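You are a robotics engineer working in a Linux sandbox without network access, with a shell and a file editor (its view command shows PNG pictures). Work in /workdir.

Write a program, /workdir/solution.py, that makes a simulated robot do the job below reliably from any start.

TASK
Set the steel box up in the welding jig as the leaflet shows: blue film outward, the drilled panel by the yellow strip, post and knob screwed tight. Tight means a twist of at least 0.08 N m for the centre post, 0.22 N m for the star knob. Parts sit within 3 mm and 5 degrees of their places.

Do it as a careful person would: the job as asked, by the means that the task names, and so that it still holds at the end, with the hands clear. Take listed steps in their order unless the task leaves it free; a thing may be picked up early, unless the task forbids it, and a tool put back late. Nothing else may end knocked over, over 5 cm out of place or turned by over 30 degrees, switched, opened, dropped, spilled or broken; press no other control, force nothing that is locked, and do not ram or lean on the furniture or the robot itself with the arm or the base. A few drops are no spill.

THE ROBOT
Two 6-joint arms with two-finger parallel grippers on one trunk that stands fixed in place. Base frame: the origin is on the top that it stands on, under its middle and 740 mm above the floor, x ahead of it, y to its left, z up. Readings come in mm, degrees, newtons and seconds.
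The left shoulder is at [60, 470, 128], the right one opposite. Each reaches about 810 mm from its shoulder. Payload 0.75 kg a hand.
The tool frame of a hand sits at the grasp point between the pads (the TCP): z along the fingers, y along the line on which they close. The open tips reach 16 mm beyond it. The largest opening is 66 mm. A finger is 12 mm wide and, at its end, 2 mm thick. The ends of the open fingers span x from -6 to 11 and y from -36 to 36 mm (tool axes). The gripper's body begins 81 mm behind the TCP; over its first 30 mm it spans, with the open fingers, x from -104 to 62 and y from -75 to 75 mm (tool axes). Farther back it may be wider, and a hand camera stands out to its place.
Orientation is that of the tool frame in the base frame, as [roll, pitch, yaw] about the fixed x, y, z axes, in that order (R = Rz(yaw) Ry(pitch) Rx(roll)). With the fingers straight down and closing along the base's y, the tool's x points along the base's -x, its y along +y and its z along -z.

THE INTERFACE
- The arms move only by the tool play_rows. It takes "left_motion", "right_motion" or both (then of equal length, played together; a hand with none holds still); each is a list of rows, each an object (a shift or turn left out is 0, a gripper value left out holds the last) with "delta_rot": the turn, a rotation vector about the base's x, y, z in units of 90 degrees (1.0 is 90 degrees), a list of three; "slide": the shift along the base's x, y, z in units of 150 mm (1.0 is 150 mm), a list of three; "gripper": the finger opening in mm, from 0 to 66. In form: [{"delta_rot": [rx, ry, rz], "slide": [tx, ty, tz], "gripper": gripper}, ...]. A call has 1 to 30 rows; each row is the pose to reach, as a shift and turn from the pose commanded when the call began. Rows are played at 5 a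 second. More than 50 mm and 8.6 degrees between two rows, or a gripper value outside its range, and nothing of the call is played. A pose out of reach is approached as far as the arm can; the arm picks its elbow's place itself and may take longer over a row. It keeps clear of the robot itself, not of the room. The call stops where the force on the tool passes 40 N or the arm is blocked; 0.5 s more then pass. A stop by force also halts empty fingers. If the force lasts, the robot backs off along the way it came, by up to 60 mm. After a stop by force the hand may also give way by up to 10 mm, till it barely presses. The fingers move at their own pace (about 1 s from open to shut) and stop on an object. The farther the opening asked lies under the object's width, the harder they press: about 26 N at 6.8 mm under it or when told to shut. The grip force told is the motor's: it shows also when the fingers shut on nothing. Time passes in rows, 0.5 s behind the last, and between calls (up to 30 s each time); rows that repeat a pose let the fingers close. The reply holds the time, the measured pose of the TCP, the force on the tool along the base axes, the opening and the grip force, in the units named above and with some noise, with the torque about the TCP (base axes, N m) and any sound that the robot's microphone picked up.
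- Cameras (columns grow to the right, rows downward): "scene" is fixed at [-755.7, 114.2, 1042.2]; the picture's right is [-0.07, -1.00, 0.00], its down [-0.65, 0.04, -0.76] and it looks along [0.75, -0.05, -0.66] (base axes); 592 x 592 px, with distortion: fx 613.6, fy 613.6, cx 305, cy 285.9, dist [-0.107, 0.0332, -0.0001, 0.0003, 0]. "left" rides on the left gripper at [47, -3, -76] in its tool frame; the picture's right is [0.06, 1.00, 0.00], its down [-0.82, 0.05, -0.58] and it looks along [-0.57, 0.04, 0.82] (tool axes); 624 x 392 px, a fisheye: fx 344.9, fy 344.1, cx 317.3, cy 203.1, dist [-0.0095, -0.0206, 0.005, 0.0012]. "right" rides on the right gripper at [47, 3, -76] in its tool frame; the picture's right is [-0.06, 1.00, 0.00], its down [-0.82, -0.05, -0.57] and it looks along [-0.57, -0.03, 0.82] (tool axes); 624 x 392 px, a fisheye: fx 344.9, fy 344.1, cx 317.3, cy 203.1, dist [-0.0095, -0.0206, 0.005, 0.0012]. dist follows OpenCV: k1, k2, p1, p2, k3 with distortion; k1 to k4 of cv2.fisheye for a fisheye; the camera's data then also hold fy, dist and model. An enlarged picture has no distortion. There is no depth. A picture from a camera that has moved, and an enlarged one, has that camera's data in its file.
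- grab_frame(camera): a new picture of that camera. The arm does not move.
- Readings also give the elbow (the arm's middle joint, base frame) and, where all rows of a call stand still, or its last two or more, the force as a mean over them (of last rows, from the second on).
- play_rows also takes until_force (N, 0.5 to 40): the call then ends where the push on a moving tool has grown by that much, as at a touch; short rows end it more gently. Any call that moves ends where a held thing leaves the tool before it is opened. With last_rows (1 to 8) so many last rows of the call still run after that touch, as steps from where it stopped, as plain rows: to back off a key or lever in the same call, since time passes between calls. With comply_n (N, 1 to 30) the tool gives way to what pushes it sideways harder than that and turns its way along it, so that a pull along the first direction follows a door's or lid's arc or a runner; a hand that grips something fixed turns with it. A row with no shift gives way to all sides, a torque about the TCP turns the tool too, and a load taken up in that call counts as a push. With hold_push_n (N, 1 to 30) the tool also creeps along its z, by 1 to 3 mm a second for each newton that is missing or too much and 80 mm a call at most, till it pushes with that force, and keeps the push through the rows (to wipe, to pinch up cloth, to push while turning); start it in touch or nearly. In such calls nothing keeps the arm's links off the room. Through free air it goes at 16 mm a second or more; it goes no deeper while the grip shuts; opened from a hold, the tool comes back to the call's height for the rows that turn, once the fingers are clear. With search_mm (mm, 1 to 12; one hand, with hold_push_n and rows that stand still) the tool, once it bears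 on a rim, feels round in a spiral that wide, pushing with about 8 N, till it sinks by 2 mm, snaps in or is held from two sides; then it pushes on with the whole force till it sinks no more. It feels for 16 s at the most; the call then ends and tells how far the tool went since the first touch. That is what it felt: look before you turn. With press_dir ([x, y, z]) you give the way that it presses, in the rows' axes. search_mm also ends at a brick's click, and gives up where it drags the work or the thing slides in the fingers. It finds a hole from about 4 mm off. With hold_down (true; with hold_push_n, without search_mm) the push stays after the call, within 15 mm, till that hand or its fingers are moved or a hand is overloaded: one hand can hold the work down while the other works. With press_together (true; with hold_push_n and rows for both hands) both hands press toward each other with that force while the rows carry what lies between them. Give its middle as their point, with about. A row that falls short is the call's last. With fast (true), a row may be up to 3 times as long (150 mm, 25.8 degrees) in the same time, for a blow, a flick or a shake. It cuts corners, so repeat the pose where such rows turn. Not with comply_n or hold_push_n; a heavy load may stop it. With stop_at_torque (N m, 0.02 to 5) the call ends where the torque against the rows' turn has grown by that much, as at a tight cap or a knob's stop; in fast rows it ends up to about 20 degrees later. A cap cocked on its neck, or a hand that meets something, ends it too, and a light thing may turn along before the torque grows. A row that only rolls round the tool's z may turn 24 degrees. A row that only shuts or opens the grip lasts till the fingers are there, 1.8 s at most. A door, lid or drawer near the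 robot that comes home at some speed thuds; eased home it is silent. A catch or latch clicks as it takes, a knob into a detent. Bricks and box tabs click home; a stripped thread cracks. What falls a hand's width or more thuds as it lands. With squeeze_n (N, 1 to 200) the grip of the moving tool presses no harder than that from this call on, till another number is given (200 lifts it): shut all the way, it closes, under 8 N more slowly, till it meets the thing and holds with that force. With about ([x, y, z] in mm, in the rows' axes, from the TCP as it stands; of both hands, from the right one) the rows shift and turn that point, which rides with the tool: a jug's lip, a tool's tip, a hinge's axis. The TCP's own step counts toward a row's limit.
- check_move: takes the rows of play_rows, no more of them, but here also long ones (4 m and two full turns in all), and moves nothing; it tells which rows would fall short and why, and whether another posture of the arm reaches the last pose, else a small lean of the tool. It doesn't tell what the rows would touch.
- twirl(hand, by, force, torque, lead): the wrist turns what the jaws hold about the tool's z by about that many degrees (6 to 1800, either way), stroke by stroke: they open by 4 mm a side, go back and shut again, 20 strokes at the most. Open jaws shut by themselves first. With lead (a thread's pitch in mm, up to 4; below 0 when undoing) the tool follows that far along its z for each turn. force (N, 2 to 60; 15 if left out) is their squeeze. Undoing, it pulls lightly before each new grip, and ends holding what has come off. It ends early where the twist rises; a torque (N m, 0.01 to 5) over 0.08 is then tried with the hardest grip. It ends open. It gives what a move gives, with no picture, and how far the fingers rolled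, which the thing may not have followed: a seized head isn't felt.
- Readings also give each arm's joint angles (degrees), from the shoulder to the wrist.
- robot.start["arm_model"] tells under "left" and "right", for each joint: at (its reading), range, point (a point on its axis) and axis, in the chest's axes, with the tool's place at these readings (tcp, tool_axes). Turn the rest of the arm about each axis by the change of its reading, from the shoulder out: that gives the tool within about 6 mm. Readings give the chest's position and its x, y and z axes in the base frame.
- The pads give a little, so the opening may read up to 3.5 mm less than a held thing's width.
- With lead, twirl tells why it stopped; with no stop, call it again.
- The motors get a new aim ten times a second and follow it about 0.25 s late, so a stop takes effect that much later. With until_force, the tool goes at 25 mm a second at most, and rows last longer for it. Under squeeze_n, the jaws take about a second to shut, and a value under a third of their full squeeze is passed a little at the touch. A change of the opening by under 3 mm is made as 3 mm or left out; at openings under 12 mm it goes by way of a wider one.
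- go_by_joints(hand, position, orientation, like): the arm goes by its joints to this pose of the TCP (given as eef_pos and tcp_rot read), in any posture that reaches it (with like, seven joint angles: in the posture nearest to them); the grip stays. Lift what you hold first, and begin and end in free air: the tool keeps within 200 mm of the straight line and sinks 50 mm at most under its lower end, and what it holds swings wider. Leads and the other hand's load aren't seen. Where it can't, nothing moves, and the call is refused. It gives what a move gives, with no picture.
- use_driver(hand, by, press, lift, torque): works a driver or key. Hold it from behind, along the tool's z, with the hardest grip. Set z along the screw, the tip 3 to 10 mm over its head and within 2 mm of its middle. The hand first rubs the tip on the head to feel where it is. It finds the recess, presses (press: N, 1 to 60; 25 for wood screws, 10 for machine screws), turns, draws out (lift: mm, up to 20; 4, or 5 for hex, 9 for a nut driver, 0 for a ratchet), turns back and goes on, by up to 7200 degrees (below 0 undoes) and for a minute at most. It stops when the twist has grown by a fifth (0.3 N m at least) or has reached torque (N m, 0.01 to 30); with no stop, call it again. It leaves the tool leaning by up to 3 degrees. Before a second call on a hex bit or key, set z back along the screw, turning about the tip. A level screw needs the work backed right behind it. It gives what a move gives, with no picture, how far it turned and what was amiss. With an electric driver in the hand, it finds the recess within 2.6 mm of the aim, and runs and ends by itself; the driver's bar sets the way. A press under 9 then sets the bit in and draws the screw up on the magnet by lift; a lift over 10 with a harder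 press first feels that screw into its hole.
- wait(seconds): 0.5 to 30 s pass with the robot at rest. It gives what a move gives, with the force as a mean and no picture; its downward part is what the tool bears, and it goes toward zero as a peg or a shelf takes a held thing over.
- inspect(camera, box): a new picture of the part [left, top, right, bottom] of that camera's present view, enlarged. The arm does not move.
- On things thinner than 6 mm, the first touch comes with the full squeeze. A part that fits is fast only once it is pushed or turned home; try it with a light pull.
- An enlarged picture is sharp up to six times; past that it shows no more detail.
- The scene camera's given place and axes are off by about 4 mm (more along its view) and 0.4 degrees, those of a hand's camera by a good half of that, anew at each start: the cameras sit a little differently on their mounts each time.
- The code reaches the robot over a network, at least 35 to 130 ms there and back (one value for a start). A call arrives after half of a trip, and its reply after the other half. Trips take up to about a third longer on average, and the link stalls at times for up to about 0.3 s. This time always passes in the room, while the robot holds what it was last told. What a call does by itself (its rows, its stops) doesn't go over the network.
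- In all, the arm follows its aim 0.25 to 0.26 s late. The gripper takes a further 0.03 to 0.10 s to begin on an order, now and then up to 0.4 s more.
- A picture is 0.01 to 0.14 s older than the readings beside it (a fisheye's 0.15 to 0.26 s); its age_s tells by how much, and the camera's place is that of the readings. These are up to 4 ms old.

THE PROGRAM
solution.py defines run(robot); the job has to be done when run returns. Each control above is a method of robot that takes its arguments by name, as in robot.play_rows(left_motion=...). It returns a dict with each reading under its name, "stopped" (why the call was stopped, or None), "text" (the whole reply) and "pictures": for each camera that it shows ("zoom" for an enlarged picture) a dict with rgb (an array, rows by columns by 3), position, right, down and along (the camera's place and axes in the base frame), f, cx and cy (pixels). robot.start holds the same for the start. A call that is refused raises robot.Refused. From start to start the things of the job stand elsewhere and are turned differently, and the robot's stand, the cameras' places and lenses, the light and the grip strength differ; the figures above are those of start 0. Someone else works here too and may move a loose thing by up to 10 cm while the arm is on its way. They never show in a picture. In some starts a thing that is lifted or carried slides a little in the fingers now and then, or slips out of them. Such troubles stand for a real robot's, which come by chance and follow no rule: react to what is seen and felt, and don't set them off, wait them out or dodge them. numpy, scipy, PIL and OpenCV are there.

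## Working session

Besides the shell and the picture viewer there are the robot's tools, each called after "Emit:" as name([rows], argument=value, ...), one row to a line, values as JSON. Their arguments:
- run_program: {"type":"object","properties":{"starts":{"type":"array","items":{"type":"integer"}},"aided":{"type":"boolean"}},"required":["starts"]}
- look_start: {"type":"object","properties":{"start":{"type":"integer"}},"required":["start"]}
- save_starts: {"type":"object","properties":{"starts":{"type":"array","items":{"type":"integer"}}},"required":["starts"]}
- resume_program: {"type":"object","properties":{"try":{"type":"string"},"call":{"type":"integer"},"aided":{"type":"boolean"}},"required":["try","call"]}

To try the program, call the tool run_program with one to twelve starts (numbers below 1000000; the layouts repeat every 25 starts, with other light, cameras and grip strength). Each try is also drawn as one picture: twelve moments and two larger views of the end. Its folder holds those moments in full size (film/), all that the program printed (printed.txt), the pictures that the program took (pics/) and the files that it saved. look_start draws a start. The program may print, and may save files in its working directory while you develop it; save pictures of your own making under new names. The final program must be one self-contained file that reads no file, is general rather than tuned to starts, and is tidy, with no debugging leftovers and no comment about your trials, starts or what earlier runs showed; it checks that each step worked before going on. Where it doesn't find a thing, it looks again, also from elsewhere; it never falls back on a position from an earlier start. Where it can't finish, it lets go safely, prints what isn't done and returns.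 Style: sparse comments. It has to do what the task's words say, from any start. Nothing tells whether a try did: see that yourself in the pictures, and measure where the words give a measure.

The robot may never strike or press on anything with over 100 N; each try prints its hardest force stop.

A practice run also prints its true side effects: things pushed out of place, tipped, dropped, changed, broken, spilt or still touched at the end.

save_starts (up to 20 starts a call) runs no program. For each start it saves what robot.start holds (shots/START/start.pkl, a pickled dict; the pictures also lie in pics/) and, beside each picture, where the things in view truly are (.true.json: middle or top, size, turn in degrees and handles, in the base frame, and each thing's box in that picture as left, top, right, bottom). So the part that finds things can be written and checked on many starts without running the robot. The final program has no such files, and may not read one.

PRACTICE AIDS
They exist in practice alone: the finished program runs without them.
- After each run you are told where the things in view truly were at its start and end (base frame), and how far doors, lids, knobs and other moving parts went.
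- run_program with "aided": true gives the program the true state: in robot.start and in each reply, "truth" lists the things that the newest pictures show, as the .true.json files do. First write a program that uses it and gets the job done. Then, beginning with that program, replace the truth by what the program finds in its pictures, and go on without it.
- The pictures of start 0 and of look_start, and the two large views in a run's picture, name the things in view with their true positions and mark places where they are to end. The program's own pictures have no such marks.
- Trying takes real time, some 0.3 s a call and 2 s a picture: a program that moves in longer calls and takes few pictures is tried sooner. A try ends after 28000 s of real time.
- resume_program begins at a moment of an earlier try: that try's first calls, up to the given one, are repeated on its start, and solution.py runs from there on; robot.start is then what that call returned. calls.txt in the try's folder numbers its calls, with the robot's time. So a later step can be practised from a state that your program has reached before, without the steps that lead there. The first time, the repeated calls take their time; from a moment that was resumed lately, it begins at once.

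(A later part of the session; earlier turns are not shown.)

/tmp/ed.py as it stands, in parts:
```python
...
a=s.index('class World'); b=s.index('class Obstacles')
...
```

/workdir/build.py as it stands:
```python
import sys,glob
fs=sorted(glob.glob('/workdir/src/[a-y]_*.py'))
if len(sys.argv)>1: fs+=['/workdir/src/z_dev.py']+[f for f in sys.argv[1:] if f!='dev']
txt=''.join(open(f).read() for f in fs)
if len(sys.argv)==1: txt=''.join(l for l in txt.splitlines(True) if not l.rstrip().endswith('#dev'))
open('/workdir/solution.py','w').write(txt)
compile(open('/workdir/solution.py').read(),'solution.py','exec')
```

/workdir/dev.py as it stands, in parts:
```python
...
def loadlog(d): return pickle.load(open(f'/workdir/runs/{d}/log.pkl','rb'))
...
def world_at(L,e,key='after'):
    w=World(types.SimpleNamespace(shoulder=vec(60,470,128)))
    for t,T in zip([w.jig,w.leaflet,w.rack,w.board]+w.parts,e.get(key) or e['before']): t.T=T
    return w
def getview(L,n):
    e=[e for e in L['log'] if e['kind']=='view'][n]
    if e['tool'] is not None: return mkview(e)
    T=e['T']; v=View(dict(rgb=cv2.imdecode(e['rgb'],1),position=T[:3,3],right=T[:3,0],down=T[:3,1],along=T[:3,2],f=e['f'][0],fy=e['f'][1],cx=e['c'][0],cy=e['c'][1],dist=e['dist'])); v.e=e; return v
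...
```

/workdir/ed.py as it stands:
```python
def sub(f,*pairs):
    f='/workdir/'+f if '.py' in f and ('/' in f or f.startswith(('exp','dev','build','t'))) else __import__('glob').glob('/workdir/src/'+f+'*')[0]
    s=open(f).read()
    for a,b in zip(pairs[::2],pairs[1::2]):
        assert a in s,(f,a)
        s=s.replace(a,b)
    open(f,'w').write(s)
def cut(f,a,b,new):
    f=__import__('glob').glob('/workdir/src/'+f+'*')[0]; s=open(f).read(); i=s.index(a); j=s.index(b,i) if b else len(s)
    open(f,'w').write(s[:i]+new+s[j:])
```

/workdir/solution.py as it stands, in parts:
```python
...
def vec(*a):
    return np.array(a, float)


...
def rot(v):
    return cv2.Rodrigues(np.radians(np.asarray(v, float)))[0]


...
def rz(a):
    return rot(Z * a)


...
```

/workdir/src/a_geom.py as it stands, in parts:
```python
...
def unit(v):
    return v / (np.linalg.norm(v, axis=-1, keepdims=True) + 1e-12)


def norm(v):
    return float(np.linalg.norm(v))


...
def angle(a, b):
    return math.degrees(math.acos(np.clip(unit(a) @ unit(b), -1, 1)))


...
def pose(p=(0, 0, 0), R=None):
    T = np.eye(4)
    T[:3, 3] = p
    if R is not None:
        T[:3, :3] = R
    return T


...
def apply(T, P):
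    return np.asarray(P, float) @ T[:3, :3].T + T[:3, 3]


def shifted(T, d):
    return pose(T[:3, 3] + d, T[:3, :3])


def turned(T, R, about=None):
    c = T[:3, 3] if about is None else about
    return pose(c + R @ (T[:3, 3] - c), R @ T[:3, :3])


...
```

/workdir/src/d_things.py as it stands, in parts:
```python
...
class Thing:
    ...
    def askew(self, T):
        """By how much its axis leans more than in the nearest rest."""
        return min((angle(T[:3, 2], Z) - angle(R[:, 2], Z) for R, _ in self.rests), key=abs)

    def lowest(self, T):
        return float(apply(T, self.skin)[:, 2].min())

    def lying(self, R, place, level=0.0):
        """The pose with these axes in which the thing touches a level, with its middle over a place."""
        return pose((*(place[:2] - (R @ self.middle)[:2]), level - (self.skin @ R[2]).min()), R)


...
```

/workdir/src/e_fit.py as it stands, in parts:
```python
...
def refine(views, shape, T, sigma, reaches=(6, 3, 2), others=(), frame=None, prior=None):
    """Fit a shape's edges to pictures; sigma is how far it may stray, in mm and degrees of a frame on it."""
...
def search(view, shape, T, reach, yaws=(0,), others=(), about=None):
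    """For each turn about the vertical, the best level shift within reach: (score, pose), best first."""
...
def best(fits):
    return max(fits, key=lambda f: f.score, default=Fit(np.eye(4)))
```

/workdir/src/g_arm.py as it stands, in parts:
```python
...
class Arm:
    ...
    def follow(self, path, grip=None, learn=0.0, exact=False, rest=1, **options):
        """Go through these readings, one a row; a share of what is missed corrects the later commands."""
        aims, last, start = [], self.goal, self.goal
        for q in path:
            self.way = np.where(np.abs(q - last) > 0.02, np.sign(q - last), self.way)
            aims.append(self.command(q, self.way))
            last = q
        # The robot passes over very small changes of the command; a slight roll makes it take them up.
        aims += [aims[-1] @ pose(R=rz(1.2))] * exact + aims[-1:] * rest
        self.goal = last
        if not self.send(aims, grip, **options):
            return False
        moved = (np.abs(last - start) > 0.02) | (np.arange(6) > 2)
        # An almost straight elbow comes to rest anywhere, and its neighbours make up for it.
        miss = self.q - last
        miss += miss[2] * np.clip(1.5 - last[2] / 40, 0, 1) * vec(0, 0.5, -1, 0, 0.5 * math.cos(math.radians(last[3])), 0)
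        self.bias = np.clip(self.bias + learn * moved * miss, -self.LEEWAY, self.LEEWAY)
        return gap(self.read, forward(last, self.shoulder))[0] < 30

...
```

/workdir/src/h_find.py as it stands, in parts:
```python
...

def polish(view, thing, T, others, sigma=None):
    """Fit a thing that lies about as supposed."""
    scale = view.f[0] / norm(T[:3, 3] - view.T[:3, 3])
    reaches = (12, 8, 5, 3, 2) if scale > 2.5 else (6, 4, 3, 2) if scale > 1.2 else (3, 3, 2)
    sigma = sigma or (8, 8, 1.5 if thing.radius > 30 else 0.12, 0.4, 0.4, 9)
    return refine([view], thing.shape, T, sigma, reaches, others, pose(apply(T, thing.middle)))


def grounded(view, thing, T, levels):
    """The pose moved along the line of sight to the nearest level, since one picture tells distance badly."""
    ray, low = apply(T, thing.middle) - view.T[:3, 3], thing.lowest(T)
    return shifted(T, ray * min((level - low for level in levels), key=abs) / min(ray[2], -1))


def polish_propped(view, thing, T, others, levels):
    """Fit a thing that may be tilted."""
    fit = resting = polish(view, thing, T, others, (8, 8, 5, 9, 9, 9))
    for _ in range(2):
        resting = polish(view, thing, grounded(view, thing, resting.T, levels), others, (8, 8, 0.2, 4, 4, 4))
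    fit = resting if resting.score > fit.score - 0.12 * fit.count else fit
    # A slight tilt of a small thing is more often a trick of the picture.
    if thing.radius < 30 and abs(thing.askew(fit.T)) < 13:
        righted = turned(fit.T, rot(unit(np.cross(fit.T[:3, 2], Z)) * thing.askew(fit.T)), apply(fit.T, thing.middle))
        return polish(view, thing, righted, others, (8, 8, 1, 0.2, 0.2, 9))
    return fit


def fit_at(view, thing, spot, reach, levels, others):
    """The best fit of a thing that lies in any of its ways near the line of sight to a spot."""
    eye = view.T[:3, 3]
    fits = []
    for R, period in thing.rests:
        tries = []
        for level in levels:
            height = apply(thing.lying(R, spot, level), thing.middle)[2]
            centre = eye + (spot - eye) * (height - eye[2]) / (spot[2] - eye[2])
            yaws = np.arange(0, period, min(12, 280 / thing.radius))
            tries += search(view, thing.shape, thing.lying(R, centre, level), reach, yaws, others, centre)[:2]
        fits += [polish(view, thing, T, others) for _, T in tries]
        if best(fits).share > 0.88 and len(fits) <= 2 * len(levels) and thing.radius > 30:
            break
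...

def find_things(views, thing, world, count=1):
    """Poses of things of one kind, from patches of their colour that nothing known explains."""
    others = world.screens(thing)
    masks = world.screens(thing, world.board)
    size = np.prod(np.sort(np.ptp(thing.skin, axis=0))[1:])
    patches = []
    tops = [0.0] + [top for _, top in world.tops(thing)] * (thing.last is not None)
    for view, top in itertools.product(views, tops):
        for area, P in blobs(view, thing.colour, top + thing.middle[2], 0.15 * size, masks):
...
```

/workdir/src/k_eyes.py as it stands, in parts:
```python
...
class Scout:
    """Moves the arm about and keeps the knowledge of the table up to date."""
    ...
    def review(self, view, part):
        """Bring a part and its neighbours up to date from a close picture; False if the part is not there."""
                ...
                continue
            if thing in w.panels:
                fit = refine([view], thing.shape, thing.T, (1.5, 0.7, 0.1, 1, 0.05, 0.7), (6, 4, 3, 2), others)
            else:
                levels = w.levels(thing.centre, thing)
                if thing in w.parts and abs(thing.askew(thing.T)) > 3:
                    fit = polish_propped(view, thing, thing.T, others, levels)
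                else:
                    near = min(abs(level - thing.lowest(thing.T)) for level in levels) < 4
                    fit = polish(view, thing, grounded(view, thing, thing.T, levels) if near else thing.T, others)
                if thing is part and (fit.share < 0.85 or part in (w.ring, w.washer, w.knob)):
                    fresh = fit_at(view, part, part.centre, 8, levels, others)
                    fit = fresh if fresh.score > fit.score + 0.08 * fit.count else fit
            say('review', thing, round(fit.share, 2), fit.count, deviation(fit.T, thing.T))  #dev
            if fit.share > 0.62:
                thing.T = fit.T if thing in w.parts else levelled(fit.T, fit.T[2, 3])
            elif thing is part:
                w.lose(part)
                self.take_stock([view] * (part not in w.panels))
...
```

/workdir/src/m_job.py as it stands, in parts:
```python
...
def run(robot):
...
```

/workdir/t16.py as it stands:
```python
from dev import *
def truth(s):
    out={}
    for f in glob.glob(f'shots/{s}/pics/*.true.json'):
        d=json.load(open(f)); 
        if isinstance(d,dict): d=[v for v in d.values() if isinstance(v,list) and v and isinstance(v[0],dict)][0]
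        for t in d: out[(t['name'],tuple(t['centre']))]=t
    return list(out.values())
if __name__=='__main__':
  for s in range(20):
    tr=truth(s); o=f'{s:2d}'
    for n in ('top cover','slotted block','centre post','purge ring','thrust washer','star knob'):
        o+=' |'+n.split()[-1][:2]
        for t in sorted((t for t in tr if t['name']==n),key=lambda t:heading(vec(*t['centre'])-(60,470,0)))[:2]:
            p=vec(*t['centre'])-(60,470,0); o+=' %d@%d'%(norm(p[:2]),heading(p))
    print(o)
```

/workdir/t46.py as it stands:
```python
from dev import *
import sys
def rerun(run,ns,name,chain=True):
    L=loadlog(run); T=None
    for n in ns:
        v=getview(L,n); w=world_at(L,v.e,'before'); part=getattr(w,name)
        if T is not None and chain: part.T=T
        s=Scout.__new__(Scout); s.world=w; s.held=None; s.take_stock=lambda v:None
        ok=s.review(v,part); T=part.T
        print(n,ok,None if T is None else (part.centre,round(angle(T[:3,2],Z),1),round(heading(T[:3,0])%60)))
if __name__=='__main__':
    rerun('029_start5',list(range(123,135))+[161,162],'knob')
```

View /tmp/a.png

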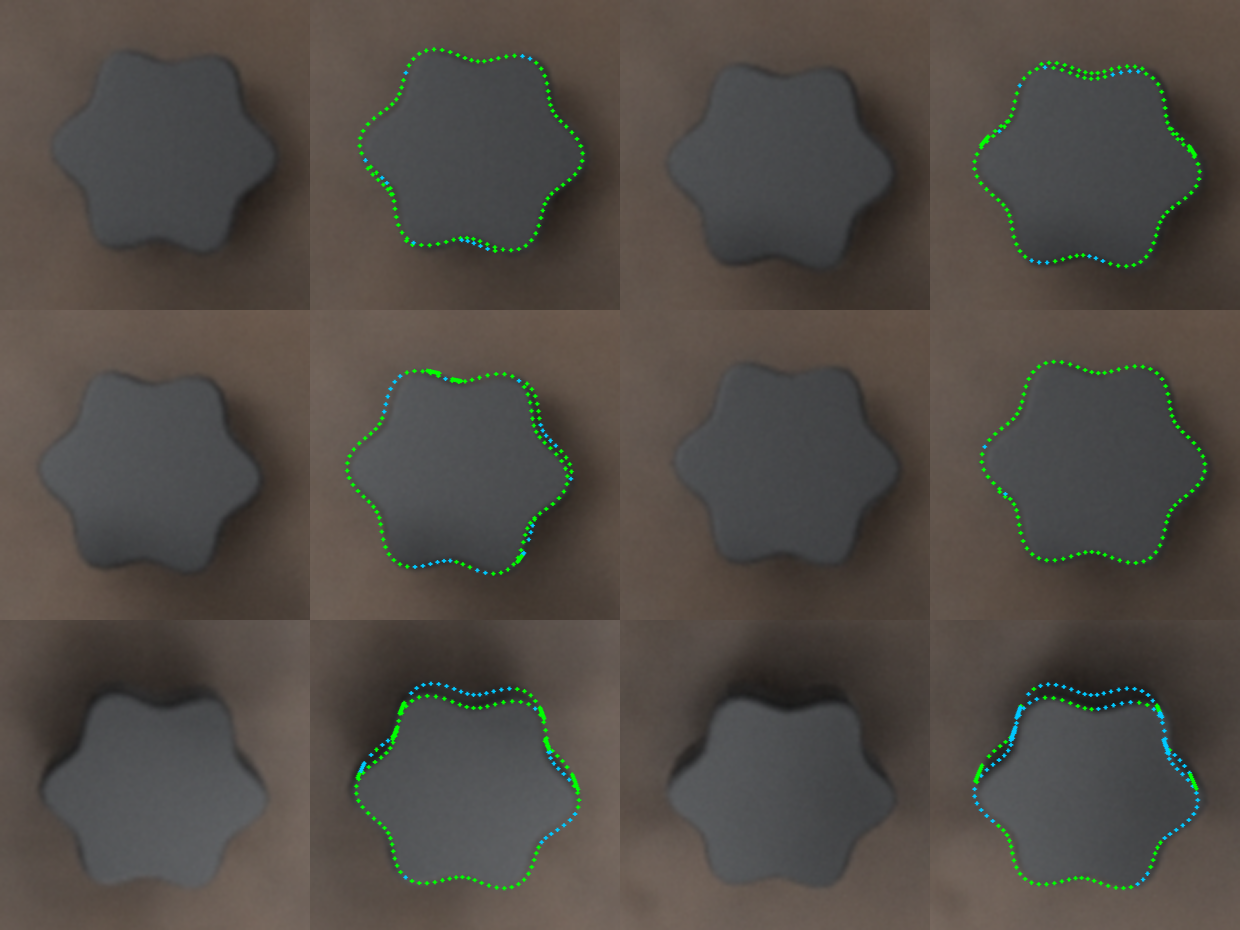

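```bash
cd /workdir && python3 - <<'E'
from ed import *
cut('h_find','def polish(','def find_things(','''def polish(view, thing, T, others, sigma=None):
    """Fit a thing that lies about as supposed."""
    scale = view.f[0] / norm(T[:3, 3] - view.T[:3, 3])
    reaches = (12, 8, 5, 3, 2) if scale > 2.5 else (6, 4, 3, 2) if scale > 1.2 else (3, 3, 2)
    sigma = sigma or (8, 8, 1.5 if thing.radius > 30 or scale > 1.9 else 0.12, 0.3, 0.3, 9)
    return refine([view], thing.shape, T, sigma, reaches, others, pose(apply(T, thing.middle)))


def to_ground(view, thing, T, levels):
    """The shift along the line of sight that puts a thing on the nearest level."""
    ray, low = apply(T, thing.middle) - view.T[:3, 3], thing.lowest(T)
    return ray * min((level - low for level in levels), key=abs) / min(ray[2], -1)


def grounded(view, thing, fit, levels):
    """One picture tells the distance of a small thing badly; what it lies on tells it better."""
    shift = to_ground(view, thing, fit.T, levels)
    if thing.radius < 30:
        fit.score -= fit.count * min(0.5, (shift[2] / 20) ** 2)
        fit.T = shifted(fit.T, 0.75 * shift * (abs(shift[2]) < 10))
    return fit


def polish_propped(view, thing, T, others, levels):
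    """Fit a thing that may be tilted."""
    fit = resting = polish(view, thing, T, others, (8, 8, 5, 9, 9, 9))
    for _ in range(2):
        T = shifted(resting.T, to_ground(view, thing, resting.T, levels))
        resting = polish(view, thing, T, others, (8, 8, 0.2, 4, 4, 4))
    fit = resting if resting.score > fit.score - 0.12 * fit.count else fit
    # A slight tilt of a small thing is more often a trick of the picture.
    if thing.radius < 30 and abs(thing.askew(fit.T)) < 12:
        righting = rot(unit(np.cross(fit.T[:3, 2], Z)) * thing.askew(fit.T))
        fit = polish(view, thing, turned(fit.T, righting, apply(fit.T, thing.middle)), others)
    return grounded(view, thing, fit, levels)


def fit_at(view, thing, spot, reach, levels, others):
    """The best fit of a thing that lies in any of its ways near the line of sight to a spot."""
    eye = view.T[:3, 3]
    fits = []
    for R, period in thing.rests:
        tries = []
        for level in levels:
            height = apply(thing.lying(R, spot, level), thing.middle)[2]
            centre = eye + (spot - eye) * (height - eye[2]) / (spot[2] - eye[2])
            yaws = np.arange(0, period, min(12, 280 / thing.radius))
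            tries += search(view, thing.shape, thing.lying(R, centre, level), reach, yaws, others, centre)[:2]
        fits += [grounded(view, thing, polish(view, thing, T, others), levels) for _, T in tries]
        if best(fits).share > 0.88 and len(fits) <= 2 * len(levels) and thing.radius > 30:
            break
    fit = best(fits)
    large = thing.radius * view.f[0] / norm(spot - eye) > 25
    if isinstance(thing, Part) and 0.3 < fit.share < (0.88 if large else 0.6):
        for start in sorted(fits, key=lambda f: -f.score)[:2]:
            centre = apply(start.T, thing.middle)
            for tilt in [0 * Z] + [rz(a) @ X * 330 / thing.radius for a in range(0, 360, 60)]:
                T = shifted(turned(start.T, rot(tilt), centre), unit(eye - centre) * 4)
                propped = polish_propped(view, thing, T, others, levels)
                if propped.score > fit.score + 0.15 * fit.count and propped.share > fit.share + 0.06:
                    fits.append(propped)
    return best(fits)


''')
sub('k_eyes','''                    near = min(abs(level - thing.lowest(thing.T)) for level in levels) < 4
                    fit = polish(view, thing, grounded(view, thing, thing.T, levels) if near else thing.T, others)
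''','''                    shift = to_ground(view, thing, thing.T, levels)
                    fit = polish(view, thing, shifted(thing.T, shift * (abs(shift[2]) < 4)), others)
                    fit = grounded(view, thing, fit, levels)
''')
E
cat > t48.py <<'E'
from dev import *
import re
from multiprocessing import Pool
def say(*a,**k): 
    if a[0]=='review' and a[1] is CUR[0]: CUR[1]=a[2:4]
import dev; dev.say=say
CUR=[None,None]
def job(run):
    out=[]
    try: L=loadlog(run)
    except Exception: return out
    seen={}
    for l in open(f'runs/{run}/say.txt'):
        m=re.match(r'\d+ v(\d+) plan (purge ring|washer|star knob)',l)
        if m: seen[int(m[1])+1]=m[2]
    cnt={}
    for n,name in seen.items():
        cnt[name]=cnt.get(name,0)+1
        if cnt[name]>4: continue
        try: v=getview(L,n)
        except IndexError: continue
        w=world_at(L,v.e,'before'); part={'p':w.ring,'w':w.washer,'s':w.knob}[name[0]]
        if part.T is None or v.e['held'] is not None: continue
        old=getattr(world_at(L,v.e),{'p':'ring','w':'washer','s':'knob'}[name[0]])
        s=Scout.__new__(Scout); s.world=w; s.held=None; s.take_stock=lambda v:None; CUR[0]=part
        ok=s.review(v,part); T=part.T
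        f=lambda p:'lost' if p.T is None else '%.1f %.1f z%.1f t%.0f'%(*p.centre,angle(p.T[:3,2],Z))
        out.append(f'{run[1:].replace("_start","_")}:{n} {name[-6:]} new {f(part)} {CUR[1]} old {f(old)}')
    return out
if __name__=='__main__':
    runs=sorted(d for d in os.listdir('runs') if d[:3] in sys.argv[1:])
    for o in Pool(2).map(job,runs): print('\n'.join(o))
E
python3 t48.py 027 028 029
```

```text
27_0:24 e ring new 654.1 495.7 z6.6 t0 (0.94, 218) old 655.6 496.2 z5.0 t0
27_11:23 e ring new 778.1 531.4 z6.5 t0 (0.87, 202) old 779.0 531.4 z6.1 t0
27_11:24 e ring new 776.5 534.3 z6.7 t1 (0.93, 216) old 779.0 531.4 z6.1 t0
27_11:36 e ring new 356.1 531.9 z6.6 t0 (0.8, 184) old 354.8 534.0 z8.3 t0
27_9:24 e ring new 492.2 203.9 z6.4 t0 (0.91, 211) old 492.2 203.3 z6.2 t0
27_9:25 e ring new lost (0.0, 0) old 545.6 228.0 z6.5 t0
27_9:26 e ring new 545.6 228.3 z6.4 t0 (0.9, 203) old 545.8 227.7 z6.2 t0
27_9:98 washer new 728.1 320.0 z4.5 t0 (0.86, 134) old 729.6 319.1 z4.4 t0
27_9:103 r knob new 522.4 289.1 z11.5 t0 (0.86, 152) old 522.7 288.9 z10.1 t1
28_0:25 e ring new 654.8 496.1 z6.6 t0 (0.94, 217) old 655.3 495.2 z5.9 t0
28_1:24 e ring new 661.5 334.6 z6.8 t0 (0.94, 219) old 660.2 335.3 z6.4 t0
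28_1:94 washer new 700.5 669.4 z5.4 t0 (0.73, 79) old 699.6 669.1 z5.2 t0
28_1:95 washer new 700.6 669.2 z5.5 t0 (0.71, 77) old 700.2 669.4 z8.6 t0
28_1:96 washer new 700.6 669.5 z5.6 t0 (0.71, 77) old 700.4 669.1 z8.7 t0
28_1:97 washer new 700.3 669.5 z5.7 t0 (0.71, 77) old 700.4 669.4 z9.2 t0
28_1:101 r knob new 530.8 363.0 z14.5 t55 (0.83, 120) old 531.0 363.2 z14.2 t55
28_1:103 r knob new 407.2 569.1 z11.9 t1 (0.85, 149) old 407.5 568.6 z11.5 t1
28_17:25 e ring new 661.0 270.7 z6.5 t0 (0.9, 209) old 660.9 270.9 z6.7 t0
28_2:24 e ring new 603.4 302.8 z18.4 t0 (0.93, 172) old 603.7 302.9 z18.2 t0
28_2:29 e ring new 603.7 303.3 z18.6 t0 (0.92, 171) old 603.4 303.2 z18.8 t0
28_2:34 e ring new 603.6 305.2 z18.5 t0 (0.94, 173) old 603.5 305.2 z18.6 t1
28_2:39 e ring new 604.8 304.0 z18.6 t1 (0.92, 171) old 604.7 304.0 z18.6 t1
28_2:109 washer new 712.5 476.4 z4.9 t0 (0.83, 128) old 712.3 474.9 z5.3 t0
28_2:113 washer new 321.1 254.5 z120.4 t1 (0.68, 88) old 322.4 256.8 z120.2 t2
28_2:117 r knob new 525.7 203.0 z11.8 t0 (0.83, 144) old 526.0 202.6 z10.2 t0
28_3:24 e ring new 616.5 538.9 z6.3 t0 (0.92, 213) old 616.2 538.9 z6.4 t0
28_5:25 e ring new 505.1 362.7 z18.4 t1 (0.9, 207) old 505.9 363.2 z17.6 t0
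29_0:24 e ring new 654.0 496.5 z6.3 t0 (0.93, 215) old 654.0 496.5 z6.3 t0
29_0:95 washer new 773.6 349.5 z4.5 t0 (0.94, 147) old 774.2 348.2 z4.4 t0
29_0:99 r knob new 524.4 201.7 z12.0 t180 (0.81, 166) old 525.3 202.0 z11.9 t180
29_0:101 r knob new 192.6 7.5 z11.6 t179 (0.86, 234) old 193.0 7.7 z12.1 t179
29_0:103 r knob new 141.6 87.6 z11.8 t180 (0.82, 221) old 141.7 87.7 z11.8 t179
29_0:105 r knob new 141.3 87.7 z11.9 t180 (0.85, 231) old 141.3 88.0 z12.0 t179
29_11:37 e ring new 776.7 533.5 z6.7 t1 (0.9, 208) old 775.2 531.7 z6.3 t0
29_11:105 washer new 783.6 305.9 z4.5 t1 (0.88, 138) old 785.1 305.1 z4.4 t0
29_11:109 r knob new 504.2 310.8 z10.7 t0 (0.78, 135) old 503.8 310.7 z11.9 t0
29_14:24 e ring new 519.9 299.8 z6.5 t0 (0.94, 216) old 520.0 299.9 z6.5 t0
29_14:99 washer new 393.2 503.1 z5.3 t0 (0.82, 118) old 394.3 502.8 z4.4 t0
29_14:103 r knob new 758.9 292.0 z11.7 t180 (0.9, 209) old 757.1 290.2 z11.8 t180
29_17:24 e ring new 661.2 270.9 z6.5 t0 (0.89, 204) old 661.3 270.8 z6.4 t0
29_3:24 e ring new 616.2 537.7 z6.4 t0 (0.93, 215) old 616.1 537.4 z6.3 t0
29_3:95 washer new 448.9 153.1 z4.9 t0 (0.79, 115) old 448.9 153.1 z4.5 t0
29_3:99 r knob new 485.4 209.0 z14.9 t57 (0.81, 114) old 485.4 209.0 z14.9 t57
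29_3:101 r knob new 599.1 488.1 z11.1 t1 (0.84, 145) old 599.3 489.2 z9.9 t1
29_5:24 e ring new 506.1 362.2 z18.1 t0 (0.92, 168) old 505.9 362.0 z18.2 t1
29_5:119 washer new 673.7 489.3 z4.5 t0 (0.71, 77) old 672.9 489.5 z4.4 t0
29_5:123 r knob new 674.8 304.4 z10.5 t0 (0.89, 80) old 675.0 305.2 z5.1 t6
29_5:124 r knob new 676.1 306.8 z12.6 t18 (0.93, 84) old 676.5 304.0 z4.4 t11
29_5:125 r knob new 675.9 306.4 z12.2 t15 (0.91, 82) old 674.4 302.9 z7.6 t10
29_5:126 r knob new 674.2 305.0 z11.3 t0 (0.91, 90) old 673.4 303.9 z7.7 t10
```

```bash
cd /workdir && python3 - <<'E'
from t16 import *
for s in range(20):
    tr=truth(s)
    for t in tr:
        if t['name'] in('star knob','purge ring','thrust washer') and (3<t.get('tilt',0)<50 or 60<t.get('tilt',0)<175 or t['centre'][2]>16):
            b=[u for u in tr if u['name']=='peg board'][0]; d=rz(-b['yaw'])@(vec(*t['centre'])-(b.get('centre') or b['top']))
            print(s,t['name'],t['centre'],t['tilt'],'in board',d,[(u['name'],round(norm(vec(*u['centre'])-t['centre']))) for u in tr if 'centre' in u and u is not t and norm(vec(*u['centre'])-t['centre'])<60])
E
```

```text
2 purge ring [597.0, 296.0, 19.0] 0 in board [ 1.32 17.64  7.  ] [('peg board', 19)]
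5 purge ring [506.0, 348.0, 19.0] 0 in board [60.75  2.44  7.  ] []
10 star knob [472.0, 338.0, 24.0] 0 in board [ 94.42 -11.18  12.  ] []
12 star knob [515.0, 428.0, 24.0] 0 in board [ 95.1  -20.71  12.  ] []
16 purge ring [513.0, 271.0, 13.0] 19 in board [117.87  30.01   1.  ] []
16 star knob [459.0, 313.0, 15.0] 7 in board [115.63 -38.36   3.  ] []Traceback (most recent call last):
  File "<stdin>", line 6, in <module>
IndexError: list index out of range
```

```bash
cd /workdir && python3 - <<'E'
from ed import *
sub('h_find','''    # A slight tilt of a small thing is more often a trick of the picture.
    if thing.radius < 30 and abs(thing.askew(fit.T)) < 12:''','''    # A slight tilt of a small thing is more often a trick of the picture, the more so where its side is dark.
    if thing.radius < 30 and abs(thing.askew(fit.T)) < (24 if thing.colour == "black" else 12):''')
sub('g_arm','''        aims, last, start = [], self.goal, self.goal
''','''        aims, last, start, before = [], self.goal, self.goal, self.q
''','''        moved = (np.abs(last - start) > 0.02) | (np.arange(6) > 2)
''','''        moved = (np.abs(last - start) > 0.02) | (np.abs(self.q - before) > 0.25) | (np.arange(6) > 2)
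''')
E
python3 t46.py; python3 build.py dev
```

```text
123 True (array([674.8 , 304.45,  10.52]), 0.1, 50)
124 True (array([674.57, 304.55,  10.46]), 0.2, 50)
125 True (array([674.68, 304.4 ,  10.48]), 0.2, 50)
126 True (array([674.23, 305.04,  11.33]), 0.2, 50)
127 True (array([672.59, 305.06,  10.71]), 0.4, 50)
128 True (array([674.73, 304.4 ,  10.48]), 0.4, 50)
129 True (array([674.42, 304.63,  10.19]), 0.4, 50)
130 True (array([672.27, 304.61,  10.78]), 0.7, 49)
131 True (array([675.1 , 304.46,  10.53]), 0.7, 50)
132 True (array([674.73, 304.49,  10.51]), 0.7, 50)
133 True (array([672.16, 305.12,  10.69]), 0.9, 50)
134 True (array([675.22, 304.65,  10.08]), 0.0, 50)
161 False None
162 True (array([183.24,  37.88,  10.4 ]), 1.6, 31)
```

Emit:
run_program(starts=[0,4,6,10,16,18], aided=true)

```text
start 0: the program ran to its end; ended at 1133 s after 793 calls; force stops 0; side effects: none; picture: runs/030_start0/film.png
truly, at the start (base frame, mm): slotted block middle [422.0, 146.0, 14.0], turned -1.0 degrees; drilled side panel middle [454.0, 492.0, 45.0], turned -62.0 degrees; slotted block middle [344.0, 56.0, 14.0], turned -148.0 degrees; short side panel middle [413.0, 470.0, 45.0], turned -62.0 degrees; slotted block middle [92.0, 115.0, 14.0], turned 55.0 degrees; long side panel middle [495.0, 513.0, 45.0], turned -62.0 degrees; slotted block middle [214.0, 63.0, 14.0], turned -154.0 degrees; short side panel middle [373.0, 449.0, 45.0], turned -62.0 degrees; purge ring middle [659.0, 492.0, 7.0], turned 42.0 degrees; top cover middle [153.0, -81.0, 15.0], turned -31.0 degrees; thrust washer middle [778.0, 344.0, 5.0], turned 162.0 degrees; centre post middle [584.0, 421.0, 70.0], turned -106.0 degrees; star knob middle [528.0, 199.0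, 12.0], turned 160.0 degrees; panel rack middle [434.0, 481.0, 14.0], turned -152.0 degrees; peg board middle [563.0, 349.0, 12.0], turned -106.0 degrees; leaflet middle [601.0, 101.0, 133.0], turned -137.0 degrees
truly, at the end (base frame, mm): slotted block middle [359.0, 207.0, 30.0], turned 46.0 degrees; drilled side panel middle [279.0, 287.0, 56.0], turned -134.0 degrees; slotted block middle [271.0, 295.0, 30.0], turned -134.0 degrees; short side panel middle [261.0, 198.0, 56.0], turned -44.0 degrees; slotted block middle [252.0, 189.0, 30.0], turned -45.0 degrees; long side panel middle [351.0, 216.0, 56.0], turned 46.0 degrees; slotted block middle [377.0, 313.0, 30.0], turned 135.0 degrees; short side panel middle [369.0, 305.0, 56.0], turned 135.0 degrees; purge ring middle [314.0, 252.0, 23.0], turned -61.0 degrees; top cover middle [315.0, 252.0, 98.0], turned 45.0 degrees; thrust washer middle [315.0, 252.0, 118.0], turned 118.0 degrees; centre post middle [315.0, 251.0, 75.0], turned 120.0 degrees; star knob middle [315.0, 251.0, 135.0], turned -19.0 degrees; panel rack middle [433.0, 481.0, 14.0], turned -152.0 degrees; leaflet middle [601.0, 101.0, 133.0], turned -137.0 degrees; peg board middle [563.0, 349.0, 12.0], turned -106.0 degrees
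244 v23 TIGHT centre post 0.19
1130 v109 TIGHT star knob 0.33
1130 v109 DONE
real 687 s, sim 1133 s

start 4: the program ran to its end; ended at 1251 s after 828 calls; force stops 0; side effects: none; picture: runs/030_start4/film.png
truly, at the start (base frame, mm): slotted block middle [415.0, 94.0, 14.0], turned -9.0 degrees; drilled side panel middle [436.0, 515.0, 45.0], turned -15.0 degrees; slotted block middle [132.0, 108.0, 14.0], turned -178.0 degrees; short side panel middle [425.0, 470.0, 45.0], turned -15.0 degrees; slotted block middle [91.0, 268.0, 14.0], turned -124.0 degrees; long side panel middle [448.0, 559.0, 45.0], turned -15.0 degrees; slotted block middle [287.0, 27.0, 14.0], turned 46.0 degrees; short side panel middle [413.0, 426.0, 45.0], turned -15.0 degrees; purge ring middle [477.0, 160.0, 7.0], turned -47.0 degrees; top cover middle [239.0, -116.0, 15.0], turned 153.0 degrees; thrust washer middle [707.0, 299.0, 5.0], turned -58.0 degrees; centre post middle [624.0, 491.0, 70.0], turned -108.0 degrees; star knob middle [544.0, 265.0, 12.0], turned 148.0 degrees; panel rack middle [430.0, 492.0, 14.0], turned -105.0 degrees; leaflet middle [567.0, 30.0, 133.0], turned -136.0 degrees; peg board middle [601.0, 420.0, 12.0], turned -108.0 degrees
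truly, at the end (base frame, mm): slotted block middle [359.0, 207.0, 30.0], turned 44.0 degrees; drilled side panel middle [278.0, 288.0, 56.0], turned -135.0 degrees; slotted block middle [270.0, 296.0, 30.0], turned -135.0 degrees; short side panel middle [260.0, 197.0, 56.0], turned -45.0 degrees; slotted block middle [252.0, 189.0, 30.0], turned -45.0 degrees; short side panel middle [368.0, 305.0, 56.0], turned 135.0 degrees; purge ring middle [315.0, 251.0, 23.0], turned -106.0 degrees; top cover middle [313.0, 251.0, 98.0], turned -135.0 degrees; thrust washer middle [314.0, 252.0, 118.0], turned -168.0 degrees; centre post middle [315.0, 251.0, 75.0], turned 118.0 degrees; star knob middle [315.0, 251.0, 135.0], turned -163.0 degrees; panel rack middle [430.0, 492.0, 14.0], turned -105.0 degrees; leaflet middle [567.0, 30.0, 133.0], turned -136.0 degrees; peg board middle [600.0, 420.0, 12.0], turned -108.0 degrees
277 v23 TIGHT centre post 0.22
753 v92 TROUBLE not in place cover
1247 v114 TIGHT star knob 0.59
1247 v114 DONE
real 735 s, sim 1251 s

start 6: the program ran to its end; ended at 600 s after 432 calls; force stops 0; side effects: none; picture: runs/030_start6/film.png
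truly, at the start (base frame, mm): slotted block middle [0.0, 231.0, 14.0], turned -45.0 degrees; drilled side panel middle [422.0, 399.0, 45.0], turned -38.0 degrees; slotted block middle [318.0, 20.0, 14.0], turned 129.0 degrees; short side panel middle [394.0, 362.0, 45.0], turned -38.0 degrees; slotted block middle [66.0, 64.0, 14.0], turned -60.0 degrees; long side panel middle [451.0, 435.0, 45.0], turned -38.0 degrees; slotted block middle [134.0, -9.0, 14.0], turned -112.0 degrees; short side panel middle [366.0, 326.0, 45.0], turned -38.0 degrees; purge ring middle [733.0, 383.0, 7.0], turned -113.0 degrees; top cover middle [135.0, -196.0, 15.0], turned 78.0 degrees; thrust washer middle [490.0, 551.0, 5.0], turned -117.0 degrees; centre post middle [625.0, 359.0, 70.0], turned -148.0 degrees; star knob middle [453.0, 203.0, 12.0], turned 14.0 degrees; panel rack middle [408.0, 380.0, 14.0], turned -128.0 degrees; leaflet middle [521.0, -5.0, 133.0], turned -133.0 degrees; peg board middle [561.0, 320.0, 12.0], turned -148.0 degrees
truly, at the end (base frame, mm): slotted block middle [0.0, 231.0, 14.0], turned -45.0 degrees; drilled side panel middle [422.0, 399.0, 45.0], turned -38.0 degrees; slotted block middle [288.0, 136.0, 30.0], turned 45.0 degrees; short side panel middle [394.0, 362.0, 45.0], turned -38.0 degrees; slotted block middle [306.0, 242.0, 30.0], turned 136.0 degrees; long side panel middle [451.0, 435.0, 45.0], turned -38.0 degrees; slotted block middle [200.0, 225.0, 30.0], turned -134.0 degrees; short side panel middle [366.0, 326.0, 45.0], turned -38.0 degrees; purge ring middle [245.0, 180.0, 23.0], turned 125.0 degrees; top cover middle [135.0, -196.0, 15.0], turned 78.0 degrees; centre post middle [244.0, 180.0, 74.0], turned 81.0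 degrees; star knob middle [453.0, 203.0, 12.0], turned 14.0 degrees
244 v23 TIGHT centre post 0.28
293 v29 TROUBLE the arm was stopped
406 v42 TROUBLE the arm was stopped on its way
430 v44 TROUBLE the arm was stopped
502 v53 TROUBLE the arm was stopped
511 v54 TROUBLE the arm was stopped
518 v55 TROUBLE the arm was stopped
527 v56 TROUBLE the arm was stopped
534 v57 TROUBLE the arm was stopped
543 v58 TROUBLE the arm was stopped
550 v59 TROUBLE the arm was stopped
559 v60 TROUBLE the arm was stopped
568 v61 TROUBLE the arm was stopped
575 v62 TROUBLE the arm was stopped
584 v63 TROUBLE the arm was stopped
591 v64 TROUBLE the arm was stopped
Not finished: the slotted block cannot be brought to its place
real 366 s, sim 600 s

start 10: the program ran to its end; ended at 1166 s after 792 calls; force stops 0; side effects: none; picture: runs/030_start10/film.png
truly, at the start (base frame, mm): slotted block middle [90.0, 65.0, 14.0], turned 49.0 degrees; drilled side panel middle [439.0, 519.0, 45.0], turned -48.0 degrees; slotted block middle [201.0, 1.0, 14.0], turned 142.0 degrees; short side panel middle [404.0, 488.0, 45.0], turned -48.0 degrees; slotted block middle [272.0, 41.0, 14.0], turned -33.0 degrees; long side panel middle [473.0, 549.0, 45.0], turned -48.0 degrees; slotted block middle [69.0, 210.0, 14.0], turned 13.0 degrees; short side panel middle [370.0, 458.0, 45.0], turned -48.0 degrees; purge ring middle [706.0, 315.0, 7.0], turned 18.0 degrees; top cover middle [144.0, -175.0, 15.0], turned 5.0 degrees; thrust washer middle [521.0, 610.0, 5.0], turned 76.0 degrees; centre post middle [626.0, 411.0, 70.0], turned -151.0 degrees; star knob middle [472.0, 338.0, 24.0], turned -165.0 degrees; panel rack middle [421.0, 504.0, 14.0], turned -138.0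 degrees; peg board middle [560.0, 374.0, 12.0], turned -151.0 degrees
truly, at the end (base frame, mm): drilled side panel middle [279.0, 287.0, 56.0], turned -135.0 degrees; slotted block middle [359.0, 206.0, 30.0], turned 45.0 degrees; short side panel middle [369.0, 304.0, 56.0], turned 135.0 degrees; slotted block middle [271.0, 295.0, 30.0], turned -135.0 degrees; long side panel middle [351.0, 214.0, 56.0], turned 45.0 degrees; slotted block middle [253.0, 189.0, 30.0], turned -45.0 degrees; short side panel middle [261.0, 197.0, 56.0], turned -45.0 degrees; top cover middle [315.0, 250.0, 98.0], turned 45.0 degrees; thrust washer middle [315.0, 250.0, 118.0], turned 15.0 degrees; centre post middle [315.0, 251.0, 75.0], turned 59.0 degrees; star knob middle [315.0, 251.0, 135.0], turned -95.0 degrees; leaflet middle [503.0, 24.0, 133.0], turned -131.0 degrees; panel rack middle [421.0, 504.0, 14.0], turned -138.0 degrees; peg board middle [560.0, 374.0, 12.0], turned -151.0 degrees
273 v25 TIGHT centre post 0.17
1162 v110 TIGHT star knob 0.44
1162 v110 DONE
real 696 s, sim 1166 s

start 16: the program ran to its end; ended at 1174 s after 792 calls; force stops 0; side effects: none; picture: runs/030_start16/film.png
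truly, at the start (base frame, mm): slotted block middle [36.0, 238.0, 14.0], turned -102.0 degrees; drilled side panel middle [475.0, 572.0, 45.0], turned -37.0 degrees; slotted block middle [396.0, 188.0, 14.0], turned 123.0 degrees; short side panel middle [447.0, 535.0, 45.0], turned -37.0 degrees; slotted block middle [241.0, 81.0, 14.0], turned 0.0 degrees; long side panel middle [502.0, 608.0, 45.0], turned -37.0 degrees; slotted block middle [113.0, 161.0, 14.0], turned 100.0 degrees; short side panel middle [420.0, 498.0, 45.0], turned -37.0 degrees; purge ring middle [513.0, 271.0, 13.0], turned 127.0 degrees; top cover middle [166.0, -172.0, 15.0], turned -67.0 degrees; thrust washer middle [727.0, 433.0, 5.0], turned -26.0 degrees; centre post middle [602.0, 445.0, 70.0], turned -126.0 degrees; star knob middle [459.0, 313.0, 15.0], turned 23.0 degrees; panel rack middle [461.0, 553.0, 14.0], turned -127.0 degrees; peg board middle [558.0, 384.0, 12.0], turned -126.0 degrees
truly, at the end (base frame, mm): slotted block middle [217.0, 224.0, 30.0], turned -45.0 degrees; drilled side panel middle [244.0, 323.0, 56.0], turned -135.0 degrees; slotted block middle [235.0, 331.0, 30.0], turned -134.0 degrees; short side panel middle [225.0, 233.0, 56.0], turned -45.0 degrees; slotted block middle [323.0, 242.0, 30.0], turned 46.0 degrees; slotted block middle [341.0, 349.0, 30.0], turned 135.0 degrees; short side panel middle [334.0, 340.0, 56.0], turned 135.0 degrees; purge ring middle [279.0, 287.0, 23.0], turned -26.0 degrees; top cover middle [280.0, 286.0, 98.0], turned -136.0 degrees; thrust washer middle [279.0, 287.0, 118.0], turned -101.0 degrees; centre post middle [279.0, 286.0, 75.0], turned 92.0 degrees; star knob middle [279.0, 286.0, 135.0], turned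 38.0 degrees; leaflet middle [495.0, 44.0, 133.0], turned -137.0 degrees; peg board middle [558.0, 385.0, 12.0], turned -127.0 degrees; panel rack middle [461.0, 553.0, 14.0], turned -127.0 degrees
234 v22 TIGHT centre post 0.25
620 v75 TROUBLE the short panel does not go home
1170 v117 TIGHT star knob 0.36
1170 v117 DONE
real 708 s, sim 1174 s

start 18: the program ran to its end; ended at 1398 s after 877 calls; force stops 0; side effects: none; picture: runs/030_start18/film.png
truly, at the start (base frame, mm): slotted block middle [271.0, 27.0, 14.0], turned -57.0 degrees; drilled side panel middle [491.0, 461.0, 45.0], turned -57.0 degrees; slotted block middle [111.0, 313.0, 14.0], turned -59.0 degrees; short side panel middle [453.0, 436.0, 45.0], turned -57.0 degrees; slotted block middle [192.0, 84.0, 14.0], turned 73.0 degrees; long side panel middle [530.0, 486.0, 45.0], turned -57.0 degrees; slotted block middle [137.0, 156.0, 14.0], turned -151.0 degrees; short side panel middle [414.0, 411.0, 45.0], turned -57.0 degrees; purge ring middle [671.0, 315.0, 19.0], turned 51.0 degrees; top cover middle [198.0, -181.0, 15.0], turned -105.0 degrees; thrust washer middle [637.0, 517.0, 5.0], turned -125.0 degrees; centre post middle [724.0, 435.0, 70.0], turned -108.0 degrees; star knob middle [549.0, 299.0, 12.0], turned -19.0 degrees; panel rack middle [472.0, 449.0, 14.0], turned -147.0 degrees
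truly, at the end (base frame, mm): slotted block middle [270.0, 295.0, 30.0], turned -135.0 degrees; drilled side panel middle [279.0, 287.0, 56.0], turned -135.0 degrees; slotted block middle [359.0, 207.0, 30.0], turned 46.0 degrees; slotted block middle [253.0, 190.0, 30.0], turned -45.0 degrees; slotted block middle [377.0, 313.0, 30.0], turned 135.0 degrees; short side panel middle [369.0, 305.0, 56.0], turned 135.0 degrees; top cover middle [316.0, 250.0, 98.0], turned -135.0 degrees; thrust washer middle [315.0, 251.0, 118.0], turned 98.0 degrees; star knob middle [315.0, 251.0, 135.0], turned 19.0 degrees; panel rack middle [471.0, 448.0, 14.0], turned -147.0 degrees; leaflet middle [535.0, 9.0, 133.0], turned -131.0 degrees
268 v26 TIGHT centre post 0.23
405 v42 TROUBLE the arm was stopped on its way
434 v45 TROUBLE the slotted block does not show in the fingers
456 v48 TROUBLE not in place slotted block
580 v62 TROUBLE the slotted block is not where it was seen
1394 v133 TIGHT star knob 0.44
1394 v133 DONE
real 873 s, sim 1398 s
```

```bash
cd /workdir; grep -n "REPLY\|TROUBLE\|plan\|CHECK\|no way" runs/030_start6/say.txt | cut -c1-330 | head -40
```

```text
43:63 v17 plan centre post(626,345,68.0 t0 y0) cost 1.5 width 16 opening 32 lean 14  [-12.4 50.1 50.9 3.7 64.1 1.6]
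76:231 v22 REPLY stopped in row 9 (left hand): the torque grew by the amount asked; the commanded pose is now the measured one stopped in row 9 (left hand): the torque grew by the amount asked; the commanded pose is now the measured one
86:244 v23 plan purge ring(732,366,6.4 t0 y0) cost 5.1 width 42 opening 58 lean 37  [-7.5 61.5 46.6 -3.4 34.8 11.0]
112:285 v28 plan slotted block(-4,228,12.7 t0 y134) cost 5.9 width 56 opening 66 lean 45  [-69.9 1.8 152.5 -80.0 39.7 139.2]
115:292 v29 REPLY None 
116:293 v29 REPLY None 
117:293 v29 TROUBLE the arm was stopped
119:297 v29 plan slotted block(58,60,12.6 t0 y120) cost 5.3 width 56 opening 66 lean 37  [-71.4 29.7 106.1 -46.5 49.5 113.4]
136:330 v31 plan slotted block(329,499,13.8 t1 y165) cost 2.9 width 56 opening 66 lean 6  [2.5 8.7 124.8 13.9 44.7 99.3]
161:361 v36 plan slotted block(125,-15,14.1 t0 y67) cost 4.4 width 18 opening 34 lean 30  [-73.3 34.0 93.8 -29.8 33.8 -116.1]
185:389 v41 plan slotted block(312,10,8.7 t3 y-52) cost 3.7 width 18 opening 34 lean 31  [-66.6 37.0 89.6 27.7 25.9 -34.1]
194:406 v42 REPLY stopped in row 6 (left hand): the held thing left the tool; the commanded pose is now the measured one stopped in row 6 (left hand): the held thing left the tool; the commanded pose is now the measured one
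195:406 v42 TROUBLE the arm was stopped on its way
197:413 v42 plan slotted block(-5,228,14.6 t0 y134) cost 6.6 width 56 opening 66 lean 52  [-62.6 8.2 154.3 -87.3 49.0 155.4]
199:413 v42 CHECK left hand would fall short: row 21, 22, 23, 24, 25, 26, 27 (row 21: the arm would meet the robot's body; short by 9.0 mm and 1.0 degrees; no clear posture reaches the last pose from here; it does with the tool turned by [7.0, 6.0, -12.0] degrees about the base axes) [-45.6 -31.3 137.7 -49.9 82.6 103.3] [-45.6 -
200:413 v42 plan slotted block(-5,228,14.6 t0 y134) cost 6.8 width 56 opening 66 lean 37  [-75.3 -1.7 150.0 -66.9 33.6 -58.6]
204:420 v43 plan slotted block(-5,229,13.9 t0 y134) cost 8.0 width 56 opening 66 lean 45  [-70.2 1.2 152.5 -79.5 39.6 138.5]
207:429 v44 REPLY None 
208:430 v44 REPLY None 
209:430 v44 TROUBLE the arm was stopped
215:447 v47 plan slotted block(283,-1,13.1 t0 y-24) cost 3.5 width 56 opening 66 lean 14  [-60.9 46.4 68.5 -9.2 57.2 -122.1]
239:490 v52 plan slotted block(-5,228,14.6 t1 y134) cost 6.9 width 56 opening 66 lean 37  [-75.4 -1.8 150.1 -67.4 33.4 -58.3]
241:490 v52 CHECK left hand would fall short: row 24, 25, 26, 27, 28 (row 24: the arm would meet the robot's body; short by 8.0 mm and 0.0 degrees; another posture of the arm reaches the last pose) [-56.4 34.1 65.3 2.7 96.2 -11.4] [-64.3 -29.4 136.6 -35.6 66.5 -94.0] [-64.3 -18.1 147.7 -44.8 49.3 -77.0] [-75.4 -1.8 150.1 -67.4 3
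242:490 v52 plan slotted block(-5,228,14.6 t1 y134) cost 9.0 width 56 opening 66 lean 60  [-56.0 17.5 155.3 -91.3 58.4 169.8]
244:490 v52 CHECK left hand would fall short: row 18, 19, 20, 21, 22, 23, 24, 25, 26, 27 (row 18: the arm would meet the robot's body; short by 21.0 mm and 1.0 degrees; no clear posture reaches the last pose from here; it does with the tool turned by [6.0, 5.0, -13.0] degrees about the base axes) [-37.0 -33.8 126.9 -56.8 99.4 97
245:490 v52 plan slotted block(-5,228,14.6 t1 y134) cost 10.0 width 56 opening 66 lean 45  [-69.9 1.4 152.5 -80.0 40.0 139.2]
248:501 v53 REPLY None 
249:502 v53 REPLY None 
250:502 v53 TROUBLE the arm was stopped
252:506 v53 plan slotted block(-4,228,14.5 t1 y134) cost 11.9 width 56 opening 66 lean 45  [-69.5 1.7 152.5 -80.2 40.4 139.9]
255:510 v54 REPLY None 
256:511 v54 REPLY None 
257:511 v54 TROUBLE the arm was stopped
259:513 v54 REPLY None 
260:513 v54 plan slotted block(-5,228,14.7 t1 y134) cost 13.9 width 56 opening 66 lean 45  [-69.3 1.8 152.5 -80.2 40.6 140.1]
263:518 v55 REPLY None 
264:518 v55 REPLY None 
265:518 v55 TROUBLE the arm was stopped
267:522 v55 plan slotted block(-5,228,14.6 t1 y134) cost 15.9 width 56 opening 66 lean 46  [-69.3 1.9 152.6 -80.4 40.7 140.4]
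270:526 v56 REPLY None 
```

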